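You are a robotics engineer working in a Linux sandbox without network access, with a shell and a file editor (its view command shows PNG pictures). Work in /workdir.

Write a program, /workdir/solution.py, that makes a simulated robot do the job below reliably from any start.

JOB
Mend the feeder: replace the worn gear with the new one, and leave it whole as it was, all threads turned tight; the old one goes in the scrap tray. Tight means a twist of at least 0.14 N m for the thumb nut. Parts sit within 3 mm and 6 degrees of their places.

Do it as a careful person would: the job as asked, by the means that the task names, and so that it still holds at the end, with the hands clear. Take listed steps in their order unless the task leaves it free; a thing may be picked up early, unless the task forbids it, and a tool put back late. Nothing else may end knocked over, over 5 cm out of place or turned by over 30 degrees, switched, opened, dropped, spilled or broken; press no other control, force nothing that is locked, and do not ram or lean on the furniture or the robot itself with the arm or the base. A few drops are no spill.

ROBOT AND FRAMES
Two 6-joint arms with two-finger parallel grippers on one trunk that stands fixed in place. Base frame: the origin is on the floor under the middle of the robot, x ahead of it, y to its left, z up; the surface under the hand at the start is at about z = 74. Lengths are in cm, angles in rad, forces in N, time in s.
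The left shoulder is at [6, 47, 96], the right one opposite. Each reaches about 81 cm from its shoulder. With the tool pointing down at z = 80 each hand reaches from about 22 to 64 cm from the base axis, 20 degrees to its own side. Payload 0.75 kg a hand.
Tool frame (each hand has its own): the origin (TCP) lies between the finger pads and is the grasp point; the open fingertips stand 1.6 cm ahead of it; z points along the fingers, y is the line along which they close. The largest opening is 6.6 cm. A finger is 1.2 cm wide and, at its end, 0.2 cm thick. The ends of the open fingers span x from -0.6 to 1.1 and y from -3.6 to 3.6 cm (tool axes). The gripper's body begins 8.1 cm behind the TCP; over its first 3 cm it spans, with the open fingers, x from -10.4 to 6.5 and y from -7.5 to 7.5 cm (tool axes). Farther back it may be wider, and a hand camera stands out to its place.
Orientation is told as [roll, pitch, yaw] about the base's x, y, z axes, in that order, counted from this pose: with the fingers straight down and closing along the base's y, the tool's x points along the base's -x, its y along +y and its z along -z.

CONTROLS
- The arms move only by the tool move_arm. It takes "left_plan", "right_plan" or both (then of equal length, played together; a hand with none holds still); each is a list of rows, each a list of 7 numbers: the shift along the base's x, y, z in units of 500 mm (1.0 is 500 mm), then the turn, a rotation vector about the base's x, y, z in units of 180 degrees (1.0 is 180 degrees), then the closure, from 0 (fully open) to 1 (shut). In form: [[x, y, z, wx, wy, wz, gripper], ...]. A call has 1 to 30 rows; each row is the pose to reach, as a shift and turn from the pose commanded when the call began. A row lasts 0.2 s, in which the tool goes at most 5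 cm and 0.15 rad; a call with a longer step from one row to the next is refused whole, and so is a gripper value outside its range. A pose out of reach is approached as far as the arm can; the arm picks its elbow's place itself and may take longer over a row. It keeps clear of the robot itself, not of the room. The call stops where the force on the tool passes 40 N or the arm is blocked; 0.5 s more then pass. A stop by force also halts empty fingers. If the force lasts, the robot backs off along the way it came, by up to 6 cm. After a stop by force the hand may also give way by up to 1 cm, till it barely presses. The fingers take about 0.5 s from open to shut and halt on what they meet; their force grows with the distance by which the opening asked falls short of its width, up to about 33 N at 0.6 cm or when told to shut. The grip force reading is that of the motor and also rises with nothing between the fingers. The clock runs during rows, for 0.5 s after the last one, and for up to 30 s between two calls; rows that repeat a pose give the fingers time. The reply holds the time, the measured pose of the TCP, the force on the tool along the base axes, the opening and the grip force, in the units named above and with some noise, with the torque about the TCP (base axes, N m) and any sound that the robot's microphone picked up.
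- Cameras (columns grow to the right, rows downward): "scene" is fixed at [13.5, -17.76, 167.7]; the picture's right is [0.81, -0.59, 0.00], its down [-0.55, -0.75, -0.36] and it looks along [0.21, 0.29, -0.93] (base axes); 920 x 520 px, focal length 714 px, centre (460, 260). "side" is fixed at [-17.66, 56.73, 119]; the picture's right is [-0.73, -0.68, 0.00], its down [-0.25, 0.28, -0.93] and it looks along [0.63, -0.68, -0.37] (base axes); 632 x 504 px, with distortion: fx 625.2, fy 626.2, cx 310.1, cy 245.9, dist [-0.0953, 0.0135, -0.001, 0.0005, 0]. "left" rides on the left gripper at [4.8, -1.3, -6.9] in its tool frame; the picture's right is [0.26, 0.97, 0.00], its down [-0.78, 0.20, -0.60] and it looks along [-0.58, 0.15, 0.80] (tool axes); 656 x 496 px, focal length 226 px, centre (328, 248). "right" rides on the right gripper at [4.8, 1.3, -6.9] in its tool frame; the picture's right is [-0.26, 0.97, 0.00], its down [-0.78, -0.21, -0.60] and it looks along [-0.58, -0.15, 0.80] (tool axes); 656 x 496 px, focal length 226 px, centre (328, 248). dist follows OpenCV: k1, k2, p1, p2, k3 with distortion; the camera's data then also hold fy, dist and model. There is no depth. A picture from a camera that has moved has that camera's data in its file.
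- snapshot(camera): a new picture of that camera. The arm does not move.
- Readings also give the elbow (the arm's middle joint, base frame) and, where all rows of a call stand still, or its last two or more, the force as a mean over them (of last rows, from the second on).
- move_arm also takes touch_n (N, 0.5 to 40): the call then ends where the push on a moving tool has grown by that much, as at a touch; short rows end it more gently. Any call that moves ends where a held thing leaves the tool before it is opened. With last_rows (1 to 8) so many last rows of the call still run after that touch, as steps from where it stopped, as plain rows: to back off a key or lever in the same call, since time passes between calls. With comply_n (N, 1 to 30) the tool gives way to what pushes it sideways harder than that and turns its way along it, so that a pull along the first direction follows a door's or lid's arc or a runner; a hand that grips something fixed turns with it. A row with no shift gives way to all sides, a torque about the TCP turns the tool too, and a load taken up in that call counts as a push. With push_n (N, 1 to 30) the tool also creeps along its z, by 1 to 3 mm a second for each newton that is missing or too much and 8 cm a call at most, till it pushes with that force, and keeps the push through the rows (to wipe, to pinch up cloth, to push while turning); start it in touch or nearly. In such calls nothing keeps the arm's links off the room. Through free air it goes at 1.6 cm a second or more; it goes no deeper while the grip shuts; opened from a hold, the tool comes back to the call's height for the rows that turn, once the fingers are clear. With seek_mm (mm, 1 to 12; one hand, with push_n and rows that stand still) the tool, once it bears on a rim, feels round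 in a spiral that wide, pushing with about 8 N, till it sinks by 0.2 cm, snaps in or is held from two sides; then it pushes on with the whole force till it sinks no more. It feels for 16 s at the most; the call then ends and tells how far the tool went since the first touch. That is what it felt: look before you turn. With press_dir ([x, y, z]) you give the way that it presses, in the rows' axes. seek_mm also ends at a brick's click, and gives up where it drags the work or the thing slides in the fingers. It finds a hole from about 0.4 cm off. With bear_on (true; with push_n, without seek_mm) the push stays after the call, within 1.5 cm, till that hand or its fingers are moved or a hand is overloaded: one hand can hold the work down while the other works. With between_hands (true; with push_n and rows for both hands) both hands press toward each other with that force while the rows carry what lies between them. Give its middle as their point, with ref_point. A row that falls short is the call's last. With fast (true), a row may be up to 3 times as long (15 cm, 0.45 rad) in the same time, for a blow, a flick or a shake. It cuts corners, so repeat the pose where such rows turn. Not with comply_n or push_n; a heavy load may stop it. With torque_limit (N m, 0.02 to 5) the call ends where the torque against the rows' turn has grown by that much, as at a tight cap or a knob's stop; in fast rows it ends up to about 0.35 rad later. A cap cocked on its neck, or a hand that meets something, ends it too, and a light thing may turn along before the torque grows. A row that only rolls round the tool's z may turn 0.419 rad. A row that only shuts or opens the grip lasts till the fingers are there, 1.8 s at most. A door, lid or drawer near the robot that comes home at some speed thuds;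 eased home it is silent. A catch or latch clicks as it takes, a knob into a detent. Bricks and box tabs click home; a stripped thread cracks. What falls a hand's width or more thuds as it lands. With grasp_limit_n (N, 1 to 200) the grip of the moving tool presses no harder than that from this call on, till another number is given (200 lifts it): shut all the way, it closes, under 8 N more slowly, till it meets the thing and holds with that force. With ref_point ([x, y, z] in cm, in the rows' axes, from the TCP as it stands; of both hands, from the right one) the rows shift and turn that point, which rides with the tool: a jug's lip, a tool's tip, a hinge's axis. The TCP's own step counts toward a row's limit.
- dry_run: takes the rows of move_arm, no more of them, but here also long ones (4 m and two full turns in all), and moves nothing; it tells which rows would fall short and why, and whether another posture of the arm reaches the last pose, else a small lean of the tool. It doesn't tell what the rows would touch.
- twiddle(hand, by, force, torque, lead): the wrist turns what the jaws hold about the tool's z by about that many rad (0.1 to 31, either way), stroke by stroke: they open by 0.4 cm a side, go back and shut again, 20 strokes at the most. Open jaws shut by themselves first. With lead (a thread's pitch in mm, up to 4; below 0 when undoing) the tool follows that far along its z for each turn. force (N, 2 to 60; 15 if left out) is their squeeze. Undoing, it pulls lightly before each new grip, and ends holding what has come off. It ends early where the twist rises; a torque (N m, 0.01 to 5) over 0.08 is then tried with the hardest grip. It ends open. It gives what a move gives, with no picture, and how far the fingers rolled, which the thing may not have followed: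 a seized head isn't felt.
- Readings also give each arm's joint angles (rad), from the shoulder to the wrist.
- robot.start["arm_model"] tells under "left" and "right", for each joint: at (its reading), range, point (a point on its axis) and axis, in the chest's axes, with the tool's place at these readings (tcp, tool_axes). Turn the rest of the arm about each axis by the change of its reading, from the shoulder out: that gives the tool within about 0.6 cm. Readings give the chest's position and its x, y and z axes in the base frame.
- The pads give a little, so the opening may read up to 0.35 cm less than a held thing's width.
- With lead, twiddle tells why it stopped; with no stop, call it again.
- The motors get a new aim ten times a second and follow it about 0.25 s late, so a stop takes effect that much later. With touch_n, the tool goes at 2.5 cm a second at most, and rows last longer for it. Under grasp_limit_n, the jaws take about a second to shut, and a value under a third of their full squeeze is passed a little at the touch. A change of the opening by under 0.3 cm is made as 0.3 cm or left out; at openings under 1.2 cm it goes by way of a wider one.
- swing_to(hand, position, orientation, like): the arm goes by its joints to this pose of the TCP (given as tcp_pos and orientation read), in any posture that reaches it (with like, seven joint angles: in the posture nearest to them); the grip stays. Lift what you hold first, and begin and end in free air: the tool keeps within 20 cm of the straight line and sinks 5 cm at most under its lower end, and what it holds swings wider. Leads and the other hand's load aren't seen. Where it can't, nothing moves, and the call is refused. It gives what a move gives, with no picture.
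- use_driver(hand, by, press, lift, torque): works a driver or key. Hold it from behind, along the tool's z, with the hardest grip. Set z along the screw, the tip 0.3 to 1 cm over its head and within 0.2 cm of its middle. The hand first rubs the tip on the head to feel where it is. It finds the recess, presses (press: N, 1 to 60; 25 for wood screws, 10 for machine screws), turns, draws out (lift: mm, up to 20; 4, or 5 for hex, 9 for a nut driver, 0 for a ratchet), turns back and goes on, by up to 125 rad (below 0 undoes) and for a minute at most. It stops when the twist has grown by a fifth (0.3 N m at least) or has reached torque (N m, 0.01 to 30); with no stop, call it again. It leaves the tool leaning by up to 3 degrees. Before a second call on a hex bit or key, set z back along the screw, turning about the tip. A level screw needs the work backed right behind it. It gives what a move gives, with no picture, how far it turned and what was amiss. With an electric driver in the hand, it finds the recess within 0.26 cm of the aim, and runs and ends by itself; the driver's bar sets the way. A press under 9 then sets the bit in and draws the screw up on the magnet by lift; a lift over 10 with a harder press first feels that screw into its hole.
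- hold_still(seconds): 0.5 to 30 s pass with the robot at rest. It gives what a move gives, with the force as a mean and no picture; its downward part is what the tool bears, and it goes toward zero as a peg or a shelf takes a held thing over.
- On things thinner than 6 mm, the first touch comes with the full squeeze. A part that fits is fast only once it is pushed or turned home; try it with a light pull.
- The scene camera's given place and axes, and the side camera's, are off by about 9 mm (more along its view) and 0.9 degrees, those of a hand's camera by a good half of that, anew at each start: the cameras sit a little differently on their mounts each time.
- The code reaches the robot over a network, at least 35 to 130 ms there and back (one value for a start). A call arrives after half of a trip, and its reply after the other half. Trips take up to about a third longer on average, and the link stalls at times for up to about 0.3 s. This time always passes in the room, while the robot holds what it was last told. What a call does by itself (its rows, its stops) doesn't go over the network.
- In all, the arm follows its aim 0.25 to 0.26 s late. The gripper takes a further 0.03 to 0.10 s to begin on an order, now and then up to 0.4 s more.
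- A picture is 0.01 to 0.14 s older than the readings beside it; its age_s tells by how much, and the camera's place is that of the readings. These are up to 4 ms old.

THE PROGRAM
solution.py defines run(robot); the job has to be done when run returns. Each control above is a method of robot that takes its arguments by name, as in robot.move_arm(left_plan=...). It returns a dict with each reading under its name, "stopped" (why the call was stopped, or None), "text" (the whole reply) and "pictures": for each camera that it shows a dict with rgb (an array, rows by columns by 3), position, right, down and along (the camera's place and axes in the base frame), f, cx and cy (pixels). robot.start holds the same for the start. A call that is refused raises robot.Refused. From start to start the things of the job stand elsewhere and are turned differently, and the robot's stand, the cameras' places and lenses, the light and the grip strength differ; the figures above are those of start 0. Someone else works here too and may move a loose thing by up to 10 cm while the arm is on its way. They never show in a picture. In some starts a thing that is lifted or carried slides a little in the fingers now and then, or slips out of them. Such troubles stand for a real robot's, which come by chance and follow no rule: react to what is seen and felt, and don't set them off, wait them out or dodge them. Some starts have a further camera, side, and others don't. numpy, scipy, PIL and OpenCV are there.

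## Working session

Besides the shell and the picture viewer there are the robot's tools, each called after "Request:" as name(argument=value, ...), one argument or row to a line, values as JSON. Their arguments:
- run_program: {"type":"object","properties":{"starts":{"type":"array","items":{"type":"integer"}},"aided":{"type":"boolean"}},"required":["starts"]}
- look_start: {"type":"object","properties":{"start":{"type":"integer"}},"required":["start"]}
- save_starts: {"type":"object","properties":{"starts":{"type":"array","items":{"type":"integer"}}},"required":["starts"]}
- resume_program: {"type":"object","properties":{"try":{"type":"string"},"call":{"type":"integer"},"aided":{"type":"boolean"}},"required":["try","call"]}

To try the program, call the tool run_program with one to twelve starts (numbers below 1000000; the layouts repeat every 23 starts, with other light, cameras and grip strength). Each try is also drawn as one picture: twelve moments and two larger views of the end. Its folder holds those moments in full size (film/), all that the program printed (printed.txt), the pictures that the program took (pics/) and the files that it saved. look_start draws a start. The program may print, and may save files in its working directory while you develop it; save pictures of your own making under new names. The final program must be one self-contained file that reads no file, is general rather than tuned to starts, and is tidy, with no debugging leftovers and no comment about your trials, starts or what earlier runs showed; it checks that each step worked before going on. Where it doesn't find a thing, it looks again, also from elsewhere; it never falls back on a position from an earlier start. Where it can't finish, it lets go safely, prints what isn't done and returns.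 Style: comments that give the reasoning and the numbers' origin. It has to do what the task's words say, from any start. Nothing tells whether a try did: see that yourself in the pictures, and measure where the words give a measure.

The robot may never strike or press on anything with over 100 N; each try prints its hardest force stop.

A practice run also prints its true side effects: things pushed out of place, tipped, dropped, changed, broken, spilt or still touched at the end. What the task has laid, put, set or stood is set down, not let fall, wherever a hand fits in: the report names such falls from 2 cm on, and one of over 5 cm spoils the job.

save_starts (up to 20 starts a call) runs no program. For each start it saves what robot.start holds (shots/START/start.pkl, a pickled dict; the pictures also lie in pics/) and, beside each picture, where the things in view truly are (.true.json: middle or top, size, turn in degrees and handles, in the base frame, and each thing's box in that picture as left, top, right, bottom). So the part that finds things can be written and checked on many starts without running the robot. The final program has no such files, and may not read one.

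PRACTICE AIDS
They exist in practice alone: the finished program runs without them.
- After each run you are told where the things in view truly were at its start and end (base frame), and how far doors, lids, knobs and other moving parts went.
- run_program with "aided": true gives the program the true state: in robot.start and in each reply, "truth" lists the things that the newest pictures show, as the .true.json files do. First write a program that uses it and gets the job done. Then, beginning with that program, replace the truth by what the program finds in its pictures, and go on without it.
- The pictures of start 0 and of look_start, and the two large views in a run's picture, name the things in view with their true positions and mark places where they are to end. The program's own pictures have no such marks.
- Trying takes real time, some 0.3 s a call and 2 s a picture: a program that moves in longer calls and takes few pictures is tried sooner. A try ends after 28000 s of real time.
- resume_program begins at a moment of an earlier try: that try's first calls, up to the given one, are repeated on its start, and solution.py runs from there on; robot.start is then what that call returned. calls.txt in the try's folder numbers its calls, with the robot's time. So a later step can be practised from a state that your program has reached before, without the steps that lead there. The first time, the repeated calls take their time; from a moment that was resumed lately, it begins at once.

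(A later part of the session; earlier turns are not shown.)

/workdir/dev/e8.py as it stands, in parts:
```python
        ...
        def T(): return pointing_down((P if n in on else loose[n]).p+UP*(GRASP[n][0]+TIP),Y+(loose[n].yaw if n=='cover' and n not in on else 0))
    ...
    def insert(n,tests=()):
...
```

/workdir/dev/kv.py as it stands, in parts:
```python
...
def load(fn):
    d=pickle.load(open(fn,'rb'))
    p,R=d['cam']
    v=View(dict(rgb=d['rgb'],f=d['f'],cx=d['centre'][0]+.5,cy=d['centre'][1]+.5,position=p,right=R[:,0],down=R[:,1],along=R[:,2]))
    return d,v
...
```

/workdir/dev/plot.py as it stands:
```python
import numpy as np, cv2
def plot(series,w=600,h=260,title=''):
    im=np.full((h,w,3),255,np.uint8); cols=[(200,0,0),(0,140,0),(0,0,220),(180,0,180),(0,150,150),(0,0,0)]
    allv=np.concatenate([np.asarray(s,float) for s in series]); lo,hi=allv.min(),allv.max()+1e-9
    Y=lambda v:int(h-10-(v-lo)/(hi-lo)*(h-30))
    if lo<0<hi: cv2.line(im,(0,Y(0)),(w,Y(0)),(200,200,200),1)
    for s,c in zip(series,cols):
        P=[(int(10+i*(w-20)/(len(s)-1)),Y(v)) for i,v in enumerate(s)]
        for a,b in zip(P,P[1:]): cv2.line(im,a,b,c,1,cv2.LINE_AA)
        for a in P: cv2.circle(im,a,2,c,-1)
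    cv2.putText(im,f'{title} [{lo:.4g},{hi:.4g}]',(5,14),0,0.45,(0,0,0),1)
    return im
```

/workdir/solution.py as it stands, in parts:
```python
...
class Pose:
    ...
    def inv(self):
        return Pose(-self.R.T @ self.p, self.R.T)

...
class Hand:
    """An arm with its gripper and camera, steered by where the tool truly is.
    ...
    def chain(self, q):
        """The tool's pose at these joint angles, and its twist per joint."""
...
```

```bash
cd /workdir; cat > dev/t12.py <<'E'
import sys,pickle,numpy as np
sys.path.insert(0,'dev')
np.set_printoptions(precision=1,suppress=True,linewidth=220,formatter={'float':lambda x:f'{x:6.1f}'})
R=pickle.load(open(sys.argv[1],'rb')); R=[r for r in R if r['side']==R[-1]['side']]
t=np.array([r['t'] for r in R]); lead=np.array([r['command']-r['q'] for r in R]); q=np.array([r['q'] for r in R])
tau=np.array([np.r_[r['J'][:3,:3].T@r['F']/100,r['J'][3:,3:].T@r['T']] for r in R])
m=t<580
for j in range(6):
    A=np.c_[tau[m,j],np.ones(m.sum())]; c=np.linalg.lstsq(A,lead[m,j],rcond=None)[0]
    print(j,'1/slope %.1f'%(1/c[0]),'off %.1f'%(c[1]*1e3),'res %.1f'%(np.std(A@c-lead[m,j])*1e3),'sd %.1f'%(np.std(lead[m,j])*1e3), 'tau sd %.2f'%tau[m,j].std(), np.percentile(tau[m,j],[2,10,50,90,98])*100)
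kp=np.array([80,80,80,10,10,10.])
est=-tau/kp
for i in range(len(t)):
    if float(sys.argv[2])<t[i]<float(sys.argv[3]): print('%.1f'%t[i],'q2 %.2f q5 %5.2f'%(q[i,2],q[i,5]),'p',R[i]['p'],'lead',lead[i]*1e3,'est',est[i]*1e3,R[i]['stopped'] and 'STOP',R[i]['options'])
E
python3 dev/t12.py runs/011_start6/rec.pkl 576 664; grep -n "" runs/011_start6/calls.txt | awk -F'[ ,]+' '$0 ~ /58[3-9]|59[0-9]/' | head -20
```

```text
0 1/slope -176.1 off 0.0 res 3.1 sd 3.6 tau sd 0.34 [ -72.8  -46.1   -5.0   38.0   68.7]
1 1/slope -295.6 off -15.0 res 12.2 sd 14.2 tau sd 2.13 [-406.8 -195.8   -1.7  240.1  532.1]
2 1/slope -440.3 off -15.5 res 13.6 sd 14.3 tau sd 2.04 [-354.5 -197.5    8.0  294.5  418.6]
3 1/slope -164.0 off 0.6 res 2.0 sd 2.1 tau sd 0.06 [ -11.1   -7.5    1.9    8.0   11.7]
4 1/slope -38.5 off 3.2 res 8.0 sd 8.7 tau sd 0.13 [ -32.1  -12.9    6.3   13.4   22.7]
5 1/slope -25.4 off 0.5 res 3.6 sd 4.5 tau sd 0.07 [ -12.1   -9.0   -0.0    8.8   11.5]
576.5 q2 0.55 q5 -0.84 p [  45.9    6.8   84.8] lead [  -2.7   -3.3  -44.7   -2.7   16.6    0.8] est [  -2.7   -9.7  -10.4   -3.9    1.7  -11.5] None {}
577.4 q2 0.55 q5 -0.84 p [  45.9    6.8   84.8] lead [  -3.2    3.0  -57.5    0.2   25.7    3.5] est [  -0.3    4.1    7.7   -6.7    0.4   10.8] None {}
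578.2 q2 0.55 q5 -0.84 p [  46.0    6.8   84.8] lead [  -2.9    6.0  -63.4    0.3   28.6    3.6] est [   0.6   -1.8   -3.5   -5.5   -9.7    6.0] None {}
579.0 q2 0.56 q5 -0.84 p [  46.0    6.8   84.8] lead [  -3.1   11.2  -65.2    1.4   28.1    3.8] est [   0.9    9.5    7.1   -6.8  -11.0    9.2] None {}
579.9 q2 0.55 q5 -0.84 p [  46.0    6.8   84.8] lead [  -2.3   10.6  -55.7    0.1   21.0    4.9] est [  -1.9   -3.8  -13.2   -6.8  -13.9    9.3] None {}
580.7 q2 0.56 q5 -0.84 p [  46.1    6.7   84.8] lead [  -2.1   10.5  -47.3    0.8   21.7    3.8] est [   3.9   11.2    8.2   -6.8  -13.8    9.2] None {}
581.5 q2 0.56 q5 -0.84 p [  46.0    6.8   84.7] lead [  -2.6   13.3  -49.2    2.4   20.6    6.6] est [  -5.5   48.1   34.2    3.9  -15.9    9.1] None {}
582.3 q2 0.58 q5 -0.84 p [  45.9    6.8   84.3] lead [  -2.1   14.0  -52.8   -0.2   20.6    6.7] est [   0.3   62.7   46.0  -10.7   -9.5   12.6] None {}
583.1 q2 0.57 q5 -0.84 p [  45.9    6.8   84.3] lead [  -2.4   15.9  -48.1   -0.2   14.0    6.7] est [  -0.5   40.1    9.6  -11.5   -7.4   11.6] None {}
585.9 q2 0.58 q5  2.15 p [  44.8    5.2   84.0] lead [   0.0    0.0    0.0    0.0    0.0    0.0] est [  -1.3   -2.5   -4.6    4.6    6.1   -9.6] STOP {}
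592.7 q2 0.25 q5 -0.85 p [  44.3    5.0   83.3] lead [  -4.1 -173.8  322.4  -11.6 -212.5   -3.5] est [ -13.1    3.3    8.3    5.1   -5.8  -11.5] None {'torque_limit': 0.1}
597.9 q2 0.49 q5 -2.89 p [  44.5    5.1   83.4] lead [ -13.4  -53.7   86.8   25.7  -63.0  -11.0] est [ -10.8    8.0   21.6    8.0   -9.0   -5.7] None {'torque_limit': 0.1}
598.8 q2 0.48 q5 -2.89 p [  44.4    5.2   83.4] lead [ -13.0  -60.7   83.6   25.8  -62.4   -9.5] est [  -4.3  -20.8  -12.7    7.5   12.2   -6.5] None {}
599.6 q2 0.45 q5 -2.89 p [  44.5    5.2   83.8] lead [ -12.9  -70.6   98.5   25.8  -67.8   -9.2] est [  -6.4  -17.6   -7.5    4.6    8.1   -6.9] None {}
600.6 q2 0.27 q5 -2.90 p [  44.8    5.0   84.4] lead [  -6.6 -100.3  165.8   27.6  -99.0    6.7] est [   1.6  -12.8    3.2   -6.7   -7.8    8.3] None {}
601.8 q2 0.27 q5 -2.90 p [  44.6    4.7   85.4] lead [ -11.5  -85.2  168.9   23.6 -105.1    3.9] est [  -6.1   -7.3   -2.9   -5.2   11.6    0.9] None {}
603.0 q2 0.25 q5 -2.53 p [  44.3    5.1   84.5] lead [ -11.6 -107.4  181.7   27.7 -123.5 2634.4] est [   2.0   -6.4    4.1   -6.3   -6.9   10.2] None {}
604.1 q2 0.28 q5 -2.06 p [  44.4    5.1   85.0] lead [  -9.4  -84.9  154.2   25.5 -113.8 4963.9] est [  -1.5   -7.2   -3.5    6.1    7.9    4.4] None {}
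606.2 q2 0.68 q5 -2.07 p [  43.3    6.1   80.2] lead [ -31.2  -35.6   42.0   17.7  -43.6 4950.4] est [ -21.2   23.8   59.9   11.0  -12.6   -3.7] None {}
608.6 q2 0.72 q5 -2.07 p [  43.1    6.9   79.2] lead [ -47.7  -48.8   31.6   13.4  -97.1 4931.8] est [ -38.0    3.9    3.9    4.9  -37.4  -33.3] None {}
611.2 q2 0.73 q5 -2.08 p [  43.2    6.6   79.2] lead [ -67.2  -42.3   15.5    2.9 -133.0 4914.5] est [ -65.8    2.9  -37.4    5.1  -55.3  -83.0] None {}
613.6 q2 0.74 q5 -2.09 p [  43.2    6.3   79.2] lead [ -88.2  -38.3    2.8  -10.1 -165.0 4909.6] est [ -82.6   39.0  -26.9   29.7  -66.5 -127.7] None {}
615.8 q2 0.75 q5 -2.09 p [  43.1    6.4   79.4] lead [-108.8  -28.0  -13.7  -23.0 -211.3 4896.0] est [  -4.6  -22.9  -47.8    5.8   12.0   -3.8] STOP {}
618.4 q2 0.73 q5 -2.09 p [  43.1    6.1   79.3] lead [ -26.5   -4.6    5.2  -10.2  -44.9  -13.9] est [ -33.3   15.0  -40.8    0.8  -40.5  -38.8] None {}
621.0 q2 0.73 q5 -2.09 p [  43.1    5.5   79.1] lead [ -54.8   -9.1    6.3  -22.1  -70.1  -23.1] est [ -65.5   35.7  -45.3    5.3  -37.8  -79.2] None {}
623.6 q2 0.75 q5 -2.10 p [  43.2    5.4   79.2] lead [ -81.4   -5.2   -2.4  -34.8  -92.6  -32.8] est [ -82.2   99.0    7.7    4.4 -102.3 -105.2] None {}
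624.8 q2 0.74 q5 -2.10 p [  43.1    5.4   79.4] lead [-108.5   -5.1    3.9  -48.7 -134.7  -42.1] est [  -1.7  -21.8  -45.1    0.4    5.0   -2.0] STOP {}
630.6 q2 0.75 q5 -2.07 p [  42.6    6.0   79.4] lead [   2.2    5.0  -11.7   -5.1  -26.6  -29.7] est [ -10.5   43.2   -7.1    5.3  216.9 -108.9] None {}
631.7 q2 0.76 q5 -2.18 p [  42.0    5.7   79.6] lead [   0.0    0.0    0.0    0.0    0.0    0.0] est [ -10.6  -23.1  -46.5    5.2    3.5   -5.9] STOP {'torque_limit': 0.1}
632.6 q2 0.73 q5 -2.18 p [  42.5    5.7   80.3] lead [   8.5  -27.1   23.6   -3.3  -26.0    0.7] est [  -4.2  -28.1  -30.4   -6.5    8.6    2.4] None {}
633.8 q2 0.73 q5 -2.18 p [  42.6    5.7   80.4] lead [   8.7  -27.0   25.8   -1.7  -26.7    0.5] est [  -3.9  -17.3  -15.8   -8.1   -7.9  -11.1] None {}
636.0 q2 0.66 q5  0.81 p [  43.0    5.8   81.3] lead [  12.4  -48.6   97.9    5.7  -90.4   10.5] est [  -0.8   -0.1   -6.7   10.4  -11.1    8.9] None {}
637.2 q2 0.66 q5  1.98 p [  42.6    5.0   81.2] lead [   4.6  -47.0   92.2  -14.8  -69.4   21.3] est [ -14.4   31.7   46.9   18.6  -24.3   23.1] None {}
640.4 q2 0.68 q5  1.97 p [  43.0    4.8   81.0] lead [ -31.5  -63.6  108.0  -31.2  -87.9    2.9] est [ -53.9   -2.6    5.6   11.6  -18.4    8.8] None {}
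643.5 q2 0.72 q5  1.94 p [  44.5    5.6   81.1] lead [ -36.9  -59.2   90.5  -37.4  -67.8    8.1] est [ -49.2   30.0   58.1    8.6  -11.0   13.1] None {}
645.3 q2 0.74 q5  1.93 p [  44.6    5.6   81.1] lead [ -51.7  -63.1   88.2  -45.8  -67.2   10.0] est [ -69.2   19.4   56.0    1.3  -14.3    7.7] None {}
647.1 q2 0.73 q5  1.93 p [  45.0    5.7   81.4] lead [ -63.9  -66.7   94.8  -47.4  -69.5   15.4] est [ -68.2   15.1   54.7   -3.0  -16.4   11.1] None {}
648.5 q2 0.74 q5  1.93 p [  45.1    5.8   81.6] lead [ -75.9  -69.5   98.2  -48.9  -69.8   17.9] est [ -83.1    5.2   50.7   -2.4   -3.8   30.4] None {}
649.9 q2 0.74 q5  1.93 p [  45.2    5.8   81.8] lead [ -86.8  -74.0  103.8  -52.9  -70.0   20.0] est [ -92.4   -1.6   49.1   18.7  -11.0   30.9] None {}
651.3 q2 0.74 q5  1.93 p [  45.2    5.8   82.0] lead [ -97.1  -75.8  102.4  -56.5  -63.8   19.7] est [-106.3    2.5   62.9    9.9  -26.6   45.5] None {}
652.7 q2 0.74 q5  1.93 p [  45.2    5.8   82.0] lead [-108.6  -81.0  105.2  -60.3  -60.1   20.2] est [-117.1  -70.0  -23.5   31.0    8.6   45.5] None {}
654.3 q2 0.75 q5  1.93 p [  45.3    6.0   82.4] lead [-116.1  -77.6   99.2  -66.2  -56.5   22.0] est [  -1.1  -28.8  -50.2    6.0   10.6   -2.3] STOP {}
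655.5 q2 0.73 q5  1.93 p [  45.6    6.1   83.0] lead [  -7.8  -31.2    7.6    1.9   -2.7    2.2] est [   1.0  -30.2  -17.7    4.1    4.9    3.8] None {}
656.6 q2 0.73 q5  1.93 p [  45.6    6.2   83.3] lead [ -13.4  -33.8    9.6   -0.3   -1.2    4.7] est [  -8.1  -16.3    8.9    5.3    8.5   -2.3] None {}
657.6 q2 0.73 q5  1.93 p [  45.6    6.2   83.5] lead [ -18.3  -33.1    7.4   -2.8    1.6    7.3] est [  -3.1  -18.9    6.3  -11.8    9.1    1.8] None {}
658.6 q2 0.73 q5  1.93 p [  46.4    7.0   83.9] lead [  -7.8  -29.6    4.1    0.5    5.3    6.3] est [   2.0   -9.1   18.9   -4.4   -3.6    3.3] None {}
659.4 q2 0.73 q5  1.94 p [  46.2    6.8   84.3] lead [   3.2  -27.7    3.6    0.5    6.5    6.1] est [   7.2    4.4   27.7    6.7    0.1    8.7] None {}
660.2 q2 0.73 q5  1.94 p [  46.1    6.8   84.3] lead [   3.2  -24.2   -2.2    1.5   10.6    5.6] est [   9.4  -25.6  -10.8    8.0   11.4    8.6] None {}
661.0 q2 0.72 q5  1.94 p [  46.0    6.7   84.6] lead [   2.8  -26.1    9.0    0.5   -1.8    6.3] est [   4.5  -29.3  -28.5    6.6   14.2    9.7] None {}
662.2 q2 0.72 q5  1.94 p [  45.9    6.7   84.6] lead [   1.2  -26.9   13.0   -0.0  -10.8    4.7] est [   1.8  -19.2  -27.4    1.5   10.6    8.0] None {}
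663.0 q2 0.72 q5  1.93 p [  45.8    6.7   84.6] lead [   1.4  -25.3    9.6   -0.8   -8.2   -5.9] est [  -1.5    5.4    3.5   -3.5  -12.0  -12.9] None {}
663.8 q2 0.72 q5  1.91 p [  45.8    6.7   84.6] lead [   1.8  -25.7   10.4   -1.6   -9.4   -1.5] est [   5.3    5.7    9.6   -4.8   -9.2  -11.8] None {}
583:583 518.6 s move_arm
584:584 519.4 s move_arm
585:585 520.2 s move_arm
586:586 521.0 s move_arm
587:587 521.8 s move_arm
588:588 522.6 s move_arm
589:589 523.4 s move_arm
590:590 524.2 s move_arm
591:591 525.1 s move_arm
592:592 525.2 s snapshot
593:593 526.0 s move_arm
594:594 526.8 s move_arm
595:595 527.6 s move_arm
596:596 528.5 s move_arm
597:597 529.2 s move_arm
598:598 530.1 s move_arm
599:599 530.1 s snapshot
667:667 583.1 s move_arm
668:668 583.2 s snapshot
669:669 585.9 s move_arm
```

```bash
cd /workdir; cat > dev/t13.py <<'E'
import sys,pickle,numpy as np,types
sys.path.insert(0,'.'); sys.path.insert(0,'dev')
import solution as S
from plot import plot
import cv2
np.set_printoptions(precision=1,suppress=True,linewidth=220,formatter={'float':lambda x:f'{x:6.1f}'})
R=pickle.load(open('runs/011_start6/rec.pkl','rb')); R=[r for r in R if r['side']=='left' and r['t']<584]
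rob=types.SimpleNamespace(start=pickle.load(open('shots/6/start.pkl','rb'))); H=S.Hand(rob,'left')
t=np.array([r['t'] for r in R]); c=np.array([r['command'] for r in R]); q=np.array([r['q'] for r in R]); lead=c-q
tau=np.array([np.r_[r['J'][:3,:3].T@r['F']/100,r['J'][3:,3:].T@r['T']] for r in R])
pickle.dump((t,c,q,tau),open('v/ik.pkl','wb'))
ims=[]
for a in (0,160,320,480):
    s=slice(a,a+160)
    ims.append(np.hstack([plot([lead[s,4]*1e3,-tau[s,4]*100],900,240,'j4'),plot([lead[s,3]*1e3,-tau[s,3]*100],700,240,'j3')]))
cv2.imwrite('v/a.png',np.vstack(ims))
print(H.axes,H.pivots,H.zero,H.limits)
E
python3 dev/t13.py
```

```text
[array([   0.0,    0.0,   -1.0]), array([   0.6,    0.8,    0.0]), array([   0.6,    0.8,    0.0]), array([  -0.8,    0.6,   -0.1]), array([   0.6,    0.8,    0.0]), array([   0.0,   -0.0,    1.0])] [array([   6.0,   47.0,   91.2]), array([   6.0,   47.0,   96.0]), array([  11.5,   42.5,  125.8]), array([  27.0,   29.9,  126.8]), array([  34.7,   23.6,  127.3]), array([  34.5,   23.8,  116.8])] [   0.7    0.0    1.5   -0.0    1.6    0.7] [[  -3.0    3.0]
 [  -1.8    1.2]
 [   0.2    3.0]
 [  -3.0    3.0]
 [  -1.8    2.1]
 [  -3.0    3.0]]
```

View /workdir/v/a.png

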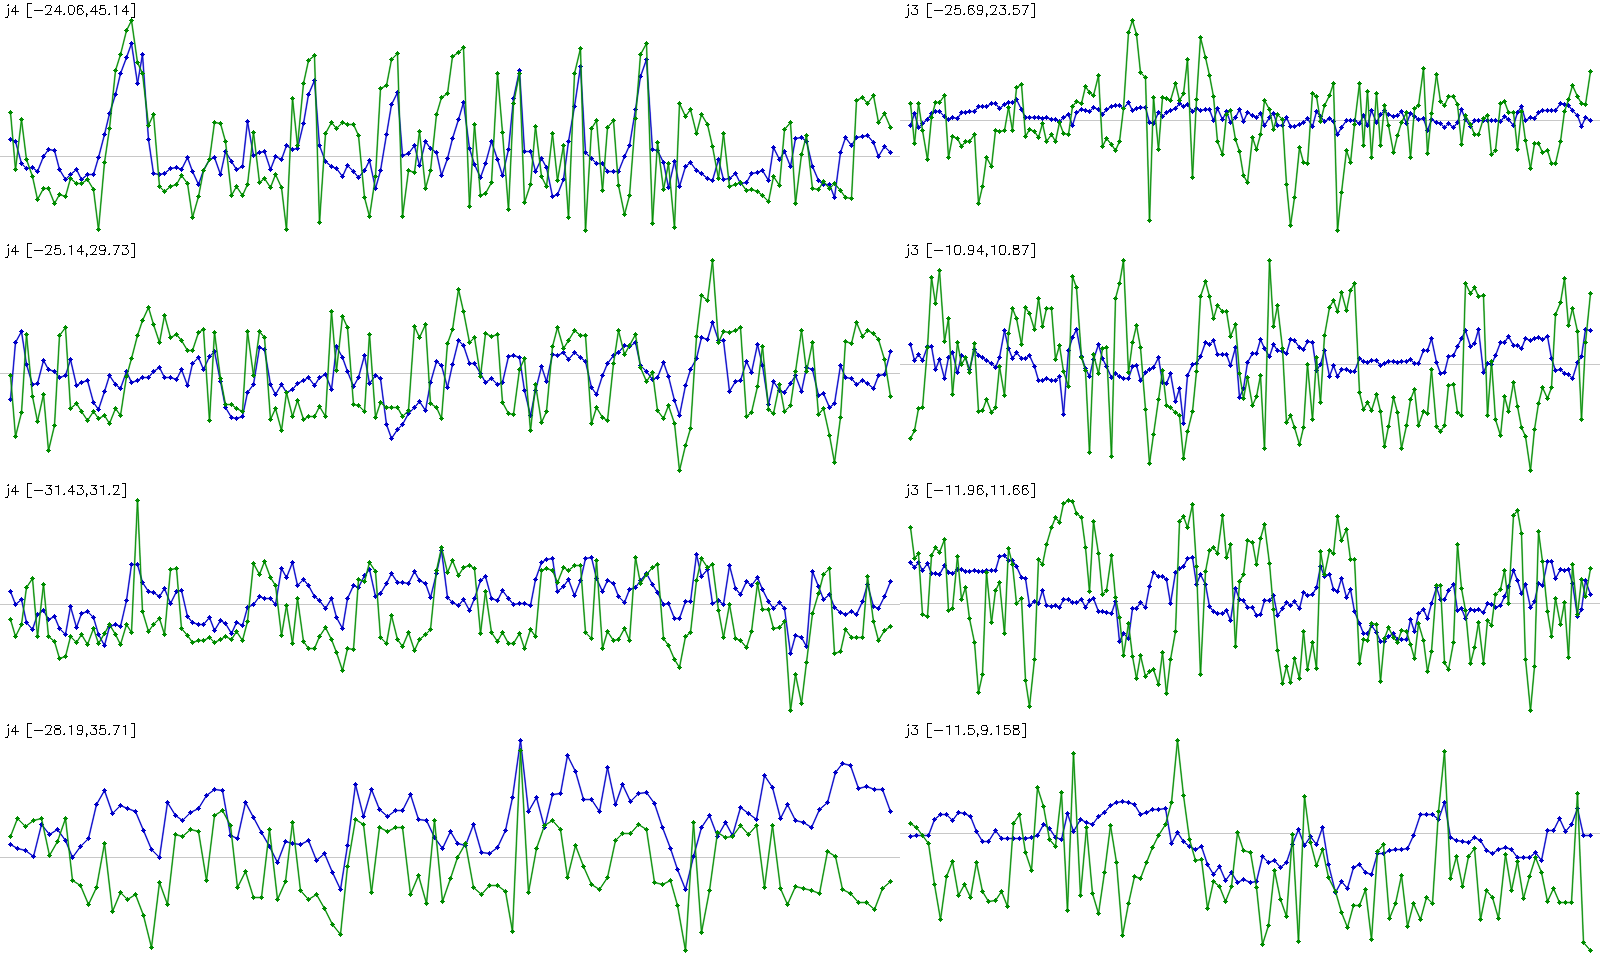

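```bash
cd /workdir; cat > dev/t14.py <<'E'
import sys,pickle,numpy as np,types,itertools
sys.path.insert(0,'.'); sys.path.insert(0,'dev')
import solution as S
np.set_printoptions(precision=1,suppress=True,linewidth=220,formatter={'float':lambda x:f'{x:6.1f}'})
rob=types.SimpleNamespace(start=pickle.load(open('shots/6/start.pkl','rb'))); H=S.Hand(rob,'left')
t,c,q,tau=pickle.load(open('v/ik.pkl','rb'))
Js=[H.chain(x)[1]*np.array([.01]*3+[1]*3)[:,None] for x in c]
def sim(w,lam,tp,tr,n):
    # linearised: e = mine - robot's
    e=np.zeros(6); out=[e]
    W=np.array([1,1,1,w,w,w])
    for i in range(1,len(c)):
        d=c[i]-c[i-1]; J=Js[i]; rows=max(1,int(np.ceil(np.linalg.norm(J[:3]@d)/0.03)),int(np.ceil(np.linalg.norm(J[3:]@d)/0.3)))
        A=W[:,None]*J; G=A.T@np.linalg.inv(A@A.T+lam**2*np.eye(6))@A
        for r in range(rows):
            e=e+d/rows
            for k in range(n):
                x=J@e
                if np.linalg.norm(x[:3])<tp and np.linalg.norm(x[3:])<tr: break
                e=e-G@e
        out.append(e)
    return np.array(out)
def score(e):
    L=c-q-e; res=[]
    for j in range(6):
        # compare changes, so that slow drift drops out
        a=np.diff(L[:,j]); b=-np.diff(tau[:,j]); res.append(np.corrcoef(a,b)[0,1])
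    return np.array(res)
print(score(0*c)*100)
best=[]
for w,lam,tp,tr,n in itertools.product([0.1,0.3,1],[0.01,0.03,0.1],[1e-4,5e-4,1e-3,2e-3],[0.003,0.01,0.02],[3,30]):
    s=score(sim(w,lam,tp,tr,n)); best.append((s.mean(),w,lam,tp,tr,n,s*100))
best.sort(key=lambda x:-x[0])
for b in best[:15]: print(b)
E
time python3 dev/t14.py
```

```text
[  22.2   54.5   19.6    3.0   27.6   29.8]
(np.float64(0.25808834253179835), 1, 0.01, 0.0001, 0.003, 3, array([  22.2,   55.1,   18.0,    2.9,   26.9,   29.7]))
(np.float64(0.25808834253179835), 1, 0.01, 0.0001, 0.003, 30, array([  22.2,   55.1,   18.0,    2.9,   26.9,   29.7]))
(np.float64(0.25808834253179835), 1, 0.01, 0.0001, 0.01, 3, array([  22.2,   55.1,   18.0,    2.9,   26.9,   29.7]))
(np.float64(0.25808834253179835), 1, 0.01, 0.0001, 0.01, 30, array([  22.2,   55.1,   18.0,    2.9,   26.9,   29.7]))
(np.float64(0.25808834253179835), 1, 0.01, 0.0001, 0.02, 3, array([  22.2,   55.1,   18.0,    2.9,   26.9,   29.7]))
(np.float64(0.25808834253179835), 1, 0.01, 0.0001, 0.02, 30, array([  22.2,   55.1,   18.0,    2.9,   26.9,   29.7]))
(np.float64(0.25617175120873387), 1, 0.01, 0.0005, 0.003, 3, array([  22.3,   55.5,   16.6,    2.9,   26.6,   29.8]))
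(np.float64(0.25617175120873387), 1, 0.01, 0.0005, 0.003, 30, array([  22.3,   55.5,   16.6,    2.9,   26.6,   29.8]))
(np.float64(0.25565482726923555), 0.3, 0.01, 0.0001, 0.003, 3, array([  22.1,   55.3,   17.3,    2.7,   26.3,   29.6]))
(np.float64(0.25565482726923555), 0.3, 0.01, 0.0001, 0.003, 30, array([  22.1,   55.3,   17.3,    2.7,   26.3,   29.6]))
(np.float64(0.25565482726923555), 0.3, 0.01, 0.0001, 0.01, 3, array([  22.1,   55.3,   17.3,    2.7,   26.3,   29.6]))
(np.float64(0.25565482726923555), 0.3, 0.01, 0.0001, 0.01, 30, array([  22.1,   55.3,   17.3,    2.7,   26.3,   29.6]))
(np.float64(0.25565482726923555), 0.3, 0.01, 0.0001, 0.02, 3, array([  22.1,   55.3,   17.3,    2.7,   26.3,   29.6]))
(np.float64(0.25565482726923555), 0.3, 0.01, 0.0001, 0.02, 30, array([  22.1,   55.3,   17.3,    2.7,   26.3,   29.6]))
(np.float64(0.25533081108032263), 1, 0.03, 0.0001, 0.003, 30, array([  22.2,   55.5,   16.6,    3.0,   26.2,   29.8]))
real	0m7.059s
user	0m7.048s
sys	0m0.055s
```

```bash
cd /workdir; cat > dev/t15.py <<'E'
import sys,pickle,numpy as np,cv2
t,c,q,tau=pickle.load(open('v/ik.pkl','rb'))
lead=(c-q)*1e3; dq=np.r_[np.zeros((1,6)),np.diff(q,axis=0)]*1e3
def sc(x,y,col,title,w=780,h=250):
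    im=np.full((h,w,3),255,np.uint8); lo,hi=np.percentile(y,[0.5,99.5]); lo-=2; hi+=2
    for v in range(-100,100,10):
        if lo<v<hi: Y=int(h-(v-lo)/(hi-lo)*h); cv2.line(im,(0,Y),(w,Y),(220,220,220),1); cv2.putText(im,str(v),(0,Y),0,0.35,(0,0,0),1)
    for a,b,k in zip(x,y,col): cv2.circle(im,(int(25+(a-x.min())/(np.ptp(x))*(w-30)),int(h-(b-lo)/(hi-lo)*h)),2,k,-1)
    cv2.putText(im,title,(300,14),0,0.5,(0,0,0),1); return im
ims=[]
for j in range(5):
    col=[(0,0,220) if d>1.2 else (220,0,0) if d<-1.2 else (170,170,170) for d in dq[:,j]]
    ims.append(np.hstack([sc(t,lead[:,j],col,f'lead{j} vs t'),sc(t,-tau[:,j]*(100 if j>2 else 10 if j else 40),col,f'tau{j}')]))
cv2.imwrite('v/a.png',np.vstack(ims))
E
python3 dev/t15.py
```

```text
(no output)
```

View /workdir/v/a.png

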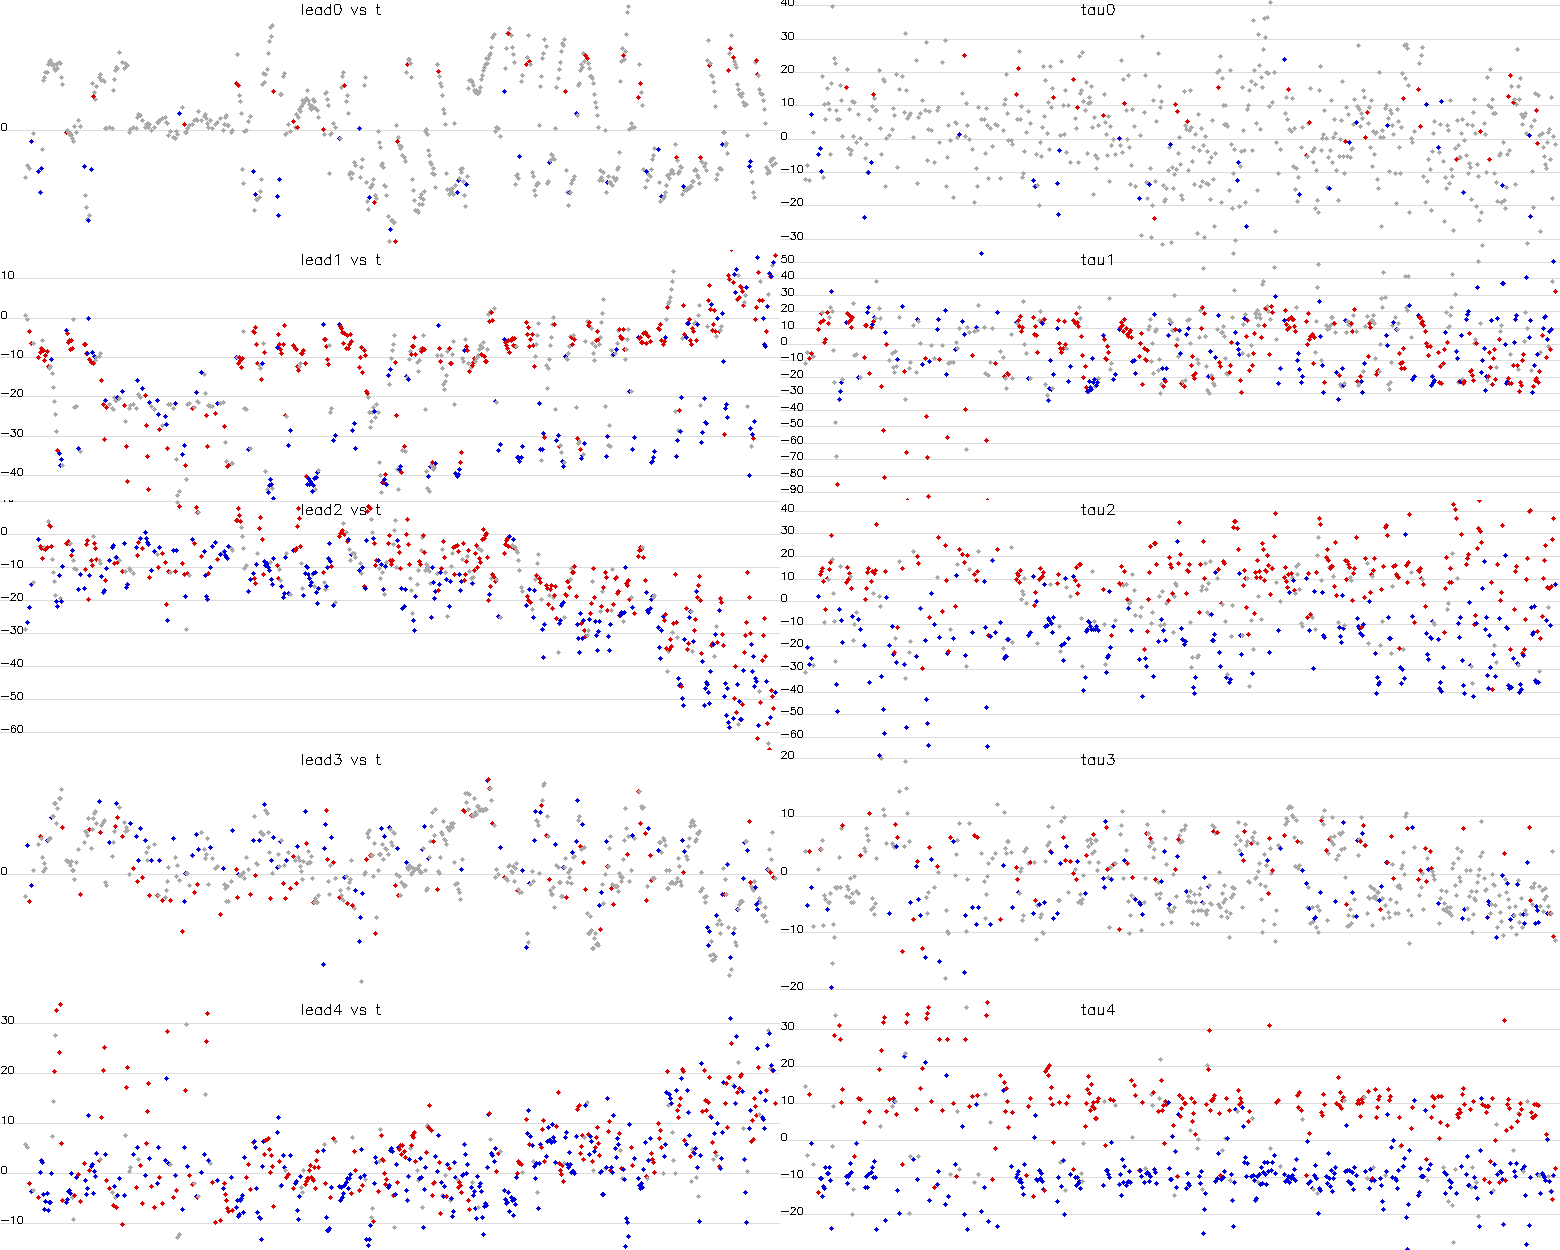

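```bash
cd /workdir; cat > dev/t14.py <<'E'
import sys,pickle,numpy as np,types,itertools
sys.path.insert(0,'.'); sys.path.insert(0,'dev')
import solution as S
np.set_printoptions(precision=2,suppress=True,linewidth=220,formatter={'float':lambda x:f'{x:6.2f}'})
rob=types.SimpleNamespace(start=pickle.load(open('shots/6/start.pkl','rb'))); H=S.Hand(rob,'left')
t,c,q,tau=pickle.load(open('v/ik.pkl','rb'))
Js=[H.chain(x)[1]*np.array([.01]*3+[1]*3)[:,None] for x in c]
free=(np.abs(tau[:,4])<0.17)&(np.abs(tau[:,1])<3.2)&(t>160); ok=free[1:]&free[:-1]&(np.abs(np.diff(c,axis=0)).max(1)<0.06)
def sim(w,lam,tp,tr,n):
    e=np.zeros(6); out=[e]
    W=np.array([1,1,1,w,w,w])
    for i in range(1,len(c)):
        d=c[i]-c[i-1]; J=Js[i]; rows=max(1,int(np.ceil(np.linalg.norm(J[:3]@d)/0.03)),int(np.ceil(np.linalg.norm(J[3:]@d)/0.3)))
        A=W[:,None]*J; G=A.T@np.linalg.inv(A@A.T+lam**2*np.eye(6))@A
        for r in range(rows):
            e=e+d/rows
            for k in range(n):
                x=J@e
                if np.linalg.norm(x[:3])<tp and np.linalg.norm(x[3:])<tr: break
                e=e-G@e
        out.append(e)
    return np.array(out)
def score(e):
    return np.abs(np.diff(c-q-e,axis=0)[ok]).mean(0)*1e3
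print(ok.sum(),score(0*c), np.abs(np.diff(c,axis=0)[ok]).mean(0)*1e3)
best=[]
for w,lam,tp,tr,n in itertools.product([0.05,0.1,0.2,0.3,0.5,1],[0.003,0.01,0.03,0.05,0.1],[1e-4,5e-4,1e-3,2e-3],[0.003,0.01,0.02],[1,3,30]):
    s=score(sim(w,lam,tp,tr,n)); best.append((s[2:5].mean(),w,lam,tp,tr,n,s))
best.sort(key=lambda x:x[0])
for b in best[:15]: print(b)
dc=np.diff(c,axis=0)[ok]*1e3; dq=np.diff(q,axis=0)[ok]*1e3
print(np.linalg.lstsq(dc,dq,rcond=None)[0].T)
E
time python3 dev/t14.py
```

```text
391 [  1.05   3.75   4.38   0.86   3.51   1.10] [  0.96   5.54   6.69   0.30   7.23   0.74]
(np.float64(2.6331740763793348), 0.3, 0.1, 0.0005, 0.003, 30, array([  1.03,   3.87,   3.44,   0.86,   3.60,   1.08]))
(np.float64(2.6385750649643582), 0.3, 0.1, 0.0005, 0.01, 30, array([  1.03,   3.88,   3.45,   0.86,   3.61,   1.08]))
(np.float64(2.6385750649643582), 0.3, 0.1, 0.0005, 0.02, 30, array([  1.03,   3.88,   3.45,   0.86,   3.61,   1.08]))
(np.float64(2.6389824882908717), 1, 0.1, 0.0005, 0.003, 30, array([  1.04,   3.78,   3.58,   0.86,   3.48,   1.09]))
(np.float64(2.6435167980269436), 1, 0.1, 0.0005, 0.01, 30, array([  1.04,   3.78,   3.59,   0.86,   3.48,   1.09]))
(np.float64(2.6435167980269436), 1, 0.1, 0.0005, 0.02, 30, array([  1.04,   3.78,   3.59,   0.86,   3.48,   1.09]))
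(np.float64(2.661115211129251), 0.5, 0.1, 0.0005, 0.003, 30, array([  1.04,   3.82,   3.57,   0.86,   3.56,   1.09]))
(np.float64(2.6663530472241717), 0.5, 0.1, 0.0005, 0.01, 30, array([  1.04,   3.82,   3.58,   0.86,   3.57,   1.09]))
(np.float64(2.6663530472241717), 0.5, 0.1, 0.0005, 0.02, 30, array([  1.04,   3.82,   3.58,   0.86,   3.57,   1.09]))
(np.float64(2.6824695757734083), 0.5, 0.05, 0.0005, 0.003, 30, array([  1.04,   3.73,   3.73,   0.85,   3.47,   1.09]))
(np.float64(2.6835976183439043), 0.5, 0.05, 0.0005, 0.01, 30, array([  1.04,   3.73,   3.72,   0.86,   3.47,   1.09]))
(np.float64(2.6835976183439043), 0.5, 0.05, 0.0005, 0.02, 30, array([  1.04,   3.73,   3.72,   0.86,   3.47,   1.09]))
(np.float64(2.6921173977998865), 0.3, 0.05, 0.0005, 0.003, 30, array([  1.04,   3.77,   3.70,   0.85,   3.52,   1.08]))
(np.float64(2.6947342962841514), 0.3, 0.05, 0.0005, 0.01, 30, array([  1.04,   3.78,   3.70,   0.86,   3.53,   1.08]))
(np.float64(2.6947342962841514), 0.3, 0.05, 0.0005, 0.02, 30, array([  1.04,   3.78,   3.70,   0.86,   3.53,   1.08]))
[[ -0.03   0.01  -0.01  -0.08  -0.01   0.28]
 [ -0.29   0.13  -0.61  -0.28  -0.66   0.48]
 [  0.05  -0.06   0.78  -0.05   0.02   0.09]
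 [  0.09   0.03   0.03   0.90   0.04  -0.25]
 [ -0.03   0.03  -0.00   0.19   0.94  -0.20]
 [ -0.09  -0.02  -0.03  -0.06  -0.04   0.67]]
real	0m28.705s
user	0m28.310s
sys	0m0.080s
```

```bash
cd /workdir; cat dev/kv.py; ls runs/011_start6/ | tr '\n' ' '; python3 - <<'E'
import json,glob
for s in range(23):
    T=json.load(open(glob.glob(f'shots/{s}/pics/*scene*.true.json')[0]))
    T=T if isinstance(T,list) else T.get('things',T)
    d={t['name']:t for t in T if 'centre' in t}
    print(s,[(n,d[n]['yaw']) for n in ('new gear','spares dish','worn gear','feed wheel','thumb nut') if n in d], d.get('new gear',{}).get('centre'),d.get('spares dish',{}).get('centre'))
print(d['new gear'])
E
```

```text
"""kv.py out cols scale crop files... : montage of k*.pkl; env OV=1 overlays the model"""
import sys, os, pickle, numpy as np, cv2
src=''.join(open('/workdir/src/'+f).read() for f in ['00_dbg.py','10_geometry.py','20_models.py','30_vision.py'])
exec(src)
def load(fn):
    d=pickle.load(open(fn,'rb'))
    p,R=d['cam']
    v=View(dict(rgb=d['rgb'],f=d['f'],cx=d['centre'][0]+.5,cy=d['centre'][1]+.5,position=p,right=R[:,0],down=R[:,1],along=R[:,2]))
    return d,v
if __name__=='__main__':
    out,cols,scale,crop=sys.argv[1],int(sys.argv[2]),float(sys.argv[3]),sys.argv[4]
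    ims=[]
    for fn in sys.argv[5:]:
        d,v=load(fn)
        im=d['rgb'].copy()
        x0,y0,x1,y1=(0,0,im.shape[1],im.shape[0]) if crop=='-' else map(int,crop.split(','))
        im=cv2.resize(im[y0:y1,x0:x1],None,fx=scale,fy=scale,interpolation=cv2.INTER_CUBIC)
        if os.environ.get('OV'):
            bodies=[]
            if 'tool' in d: bodies.append((fingers(d['width']),Pose(*d['tool'])))
            if d.get('held'): bodies.append((MODEL[d['held']],Pose(*d['tool'])@Pose(*d['grip'])))
            if 'F' in d:
                F=Pose(*d['F']); bodies.append((MODEL['frame'],F))
                for n in d.get('on',[]): bodies.append((MODEL[n],F@Pose(SEATS[n])))
            if 'part' in d: bodies.append((MODEL[d['name']],Pose(*d['part'])))
            for i,(m,p) in enumerate(bodies):
                m=[Solid(s.stuff,s.points,s.sharp or s.stuff=='steel') if isinstance(s,Solid) else s for s in m]
                try: o=Outline(v,m,p,bodies[:i]+bodies[i+1:],step=2.5)
                except Exception as e: continue
                for u in o.pixels:
                    cv2.circle(im,tuple(np.round(((u+.5)-[x0,y0])*scale-.5).astype(int).tolist()),0 if scale<3 else 1,(0,255,0),-1)
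        cv2.putText(im,os.path.basename(fn)[:-4],(4,14),0,0.45,(255,255,0),1)
        ims.append(im)
    while len(ims)%cols: ims.append(ims[0]*0)
    cv2.imwrite(out,np.vstack([np.hstack(ims[i:i+cols]) for i in range(0,len(ims),cols)])[...,::-1])
calls.txt film film.png k001_c1.pkl k002_wheel_a.pkl k003_wheel_b.pkl k004_wheel_e.pkl k005_wheel_left.pkl k006_nut_a.pkl k007_nut_b.pkl k008_nut_e.pkl k009_nut_left.pkl k010_cover_a.pkl k011_cover_b.pkl k012_cover_e.pkl k013_cover_left.pkl k014_worn_a.pkl k015_worn_b.pkl k016_worn_e.pkl k017_worn_left.pkl k018_new_a.pkl k019_new_b.pkl k020_new_e.pkl k021_new_i.pkl k022_new_j.pkl k023_new_k.pkl k024_new_k.pkl k025_new_k.pkl k026_new_k.pkl k027_new_on.pkl k028_cover_a.pkl k029_cover_b.pkl k030_cover_e.pkl k031_cover_i.pkl k032_cover_j.pkl k033_cover_k.pkl k034_cover_k.pkl k035_cover_k.pkl k036_cover_k.pkl k037_cover_on.pkl k038_nut_a.pkl k039_nut_b.pkl k040_nut_e.pkl k041_nut_i.pkl k042_nut_j.pkl k043_nut_k.pkl k044_nut_k.pkl k045_nut_k.pkl k046_nut_k.pkl k047_wheel_a.pkl k048_wheel_b.pkl k049_wheel_e.pkl k050_wheel_i.pkl k051_wheel_j.pkl k052_wheel_k.pkl k053_wheel_k.pkl k054_wheel_k.pkl k055_wheel_k.pkl k056_end.pkl pics printed.txt rec.pkl solution.py 0 [('new gear', -53.0), ('spares dish', -53.0), ('worn gear', -90.0), ('feed wheel', -90.0), ('thumb nut', -90.0)] [28.9, 13.4, 75.4] [28.9, 13.4, 74.6]
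1 [('new gear', -99.0), ('spares dish', -99.0), ('worn gear', -90.0), ('feed wheel', -90.0), ('thumb nut', -90.0)] [54.4, 24.4, 75.4] [54.4, 24.4, 74.6]
2 [('new gear', -58.0), ('spares dish', -58.0), ('worn gear', -90.0), ('feed wheel', -90.0), ('thumb nut', -90.0)] [33.4, 24.8, 75.4] [33.4, 24.8, 74.6]
3 [('new gear', -74.0), ('spares dish', -74.0), ('worn gear', -90.0), ('feed wheel', -90.0), ('thumb nut', -90.0)] [37.9, 21.8, 75.4] [37.9, 21.8, 74.6]
4 [('new gear', -111.0), ('spares dish', -111.0), ('worn gear', -90.0), ('feed wheel', -90.0), ('thumb nut', -90.0)] [27.4, 14.5, 75.4] [27.4, 14.5, 74.6]
5 [('new gear', -65.0), ('spares dish', -65.0), ('worn gear', -90.0), ('feed wheel', -90.0), ('thumb nut', -90.0)] [28.0, 16.0, 75.4] [28.0, 16.0, 74.6]
6 [('new gear', -78.0), ('spares dish', -78.0), ('worn gear', -90.0), ('feed wheel', -90.0), ('thumb nut', -90.0)] [31.1, 19.7, 75.4] [31.1, 19.7, 74.6]
7 [('new gear', -57.0), ('spares dish', -57.0), ('worn gear', -90.0), ('feed wheel', -90.0), ('thumb nut', -90.0)] [36.7, 10.0, 75.4] [36.7, 10.0, 74.6]
8 [('new gear', -108.0), ('spares dish', -108.0), ('worn gear', -90.0), ('feed wheel', -90.0), ('thumb nut', -90.0)] [30.3, 11.9, 75.4] [30.3, 11.9, 74.6]
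9 [('new gear', -106.0), ('spares dish', -106.0), ('worn gear', -90.0), ('feed wheel', -90.0), ('thumb nut', -90.0)] [29.9, 15.5, 75.4] [29.9, 15.5, 74.6]
10 [('new gear', -90.0), ('spares dish', -90.0), ('worn gear', -90.0), ('feed wheel', -90.0), ('thumb nut', -90.0)] [32.7, 9.4, 75.4] [32.7, 9.4, 74.6]
11 [('new gear', -62.0), ('spares dish', -62.0), ('worn gear', -90.0), ('feed wheel', -90.0), ('thumb nut', -90.0)] [31.0, 28.2, 75.4] [31.0, 28.2, 74.6]
12 [('new gear', -118.0), ('spares dish', -118.0), ('worn gear', -90.0), ('feed wheel', -90.0), ('thumb nut', -90.0)] [50.1, 26.4, 75.4] [50.1, 26.4, 74.6]
13 [('new gear', -96.0), ('spares dish', -96.0), ('worn gear', -90.0), ('feed wheel', -90.0), ('thumb nut', -90.0)] [28.9, 1.9, 75.4] [28.9, 1.9, 74.6]
14 [('new gear', -103.0), ('spares dish', -103.0), ('worn gear', -90.0), ('feed wheel', -90.0), ('thumb nut', -90.0)] [27.8, 19.8, 75.4] [27.8, 19.8, 74.6]
15 [('new gear', -78.0), ('spares dish', -78.0), ('worn gear', -90.0), ('feed wheel', -90.0), ('thumb nut', -90.0)] [28.1, 27.2, 75.4] [28.1, 27.2, 74.6]
16 [('new gear', -97.0), ('spares dish', -97.0), ('worn gear', -90.0), ('feed wheel', -90.0), ('thumb nut', -90.0)] [41.0, 13.2, 75.4] [41.0, 13.2, 74.6]
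17 [('new gear', -60.0), ('spares dish', -60.0), ('worn gear', -90.0), ('feed wheel', -90.0), ('thumb nut', -90.0)] [32.7, 19.2, 75.4] [32.7, 19.2, 74.6]
18 [('new gear', -72.0), ('spares dish', -72.0), ('worn gear', -90.0), ('feed wheel', -90.0), ('thumb nut', -90.0)] [44.9, 24.4, 75.4] [44.9, 24.4, 74.6]
19 [('new gear', -53.0), ('spares dish', -53.0), ('worn gear', -90.0), ('feed wheel', -90.0), ('thumb nut', -90.0)] [35.1, 22.7, 75.4] [35.1, 22.7, 74.6]
20 [('new gear', -120.0), ('spares dish', -120.0), ('worn gear', -90.0), ('feed wheel', -90.0), ('thumb nut', -90.0)] [35.3, 14.2, 75.4] [35.3, 14.2, 74.6]
21 [('new gear', -121.0), ('spares dish', -121.0), ('worn gear', -90.0), ('feed wheel', -90.0), ('thumb nut', -90.0)] [45.1, 16.6, 75.4] [45.1, 16.6, 74.6]
22 [('new gear', -73.0), ('spares dish', -73.0), ('worn gear', -90.0), ('feed wheel', -90.0), ('thumb nut', -90.0)] [33.4, 16.1, 75.4] [33.4, 16.1, 74.6]
{'name': 'new gear', 'centre': [33.4, 16.1, 75.4], 'size': [2.1, 2.1, 2.0], 'yaw': -73.0, 'tilt': 0, 'foot_top_z': [74.4, 76.4], 'box': [425, 306, 436, 318]}
```

```bash
cd /workdir; R=runs/011_start6; OV=1 python3 dev/kv.py v/a.png 4 3 250,150,400,310 $R/k015* $R/k016* $R/k019* $R/k020* $R/k022* $R/k027* $R/k042* $R/k051*; python3 dev/kv.py v/b.png 4 3 250,150,400,310 $R/k015* $R/k016* $R/k019* $R/k020* $R/k022* $R/k027* $R/k042* $R/k051*; python3 -c "
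import cv2,numpy as np
cv2.imwrite('v/a.png',np.vstack([cv2.imread('v/a.png'),cv2.imread('v/b.png')]))"
```

```text
(no output)
```

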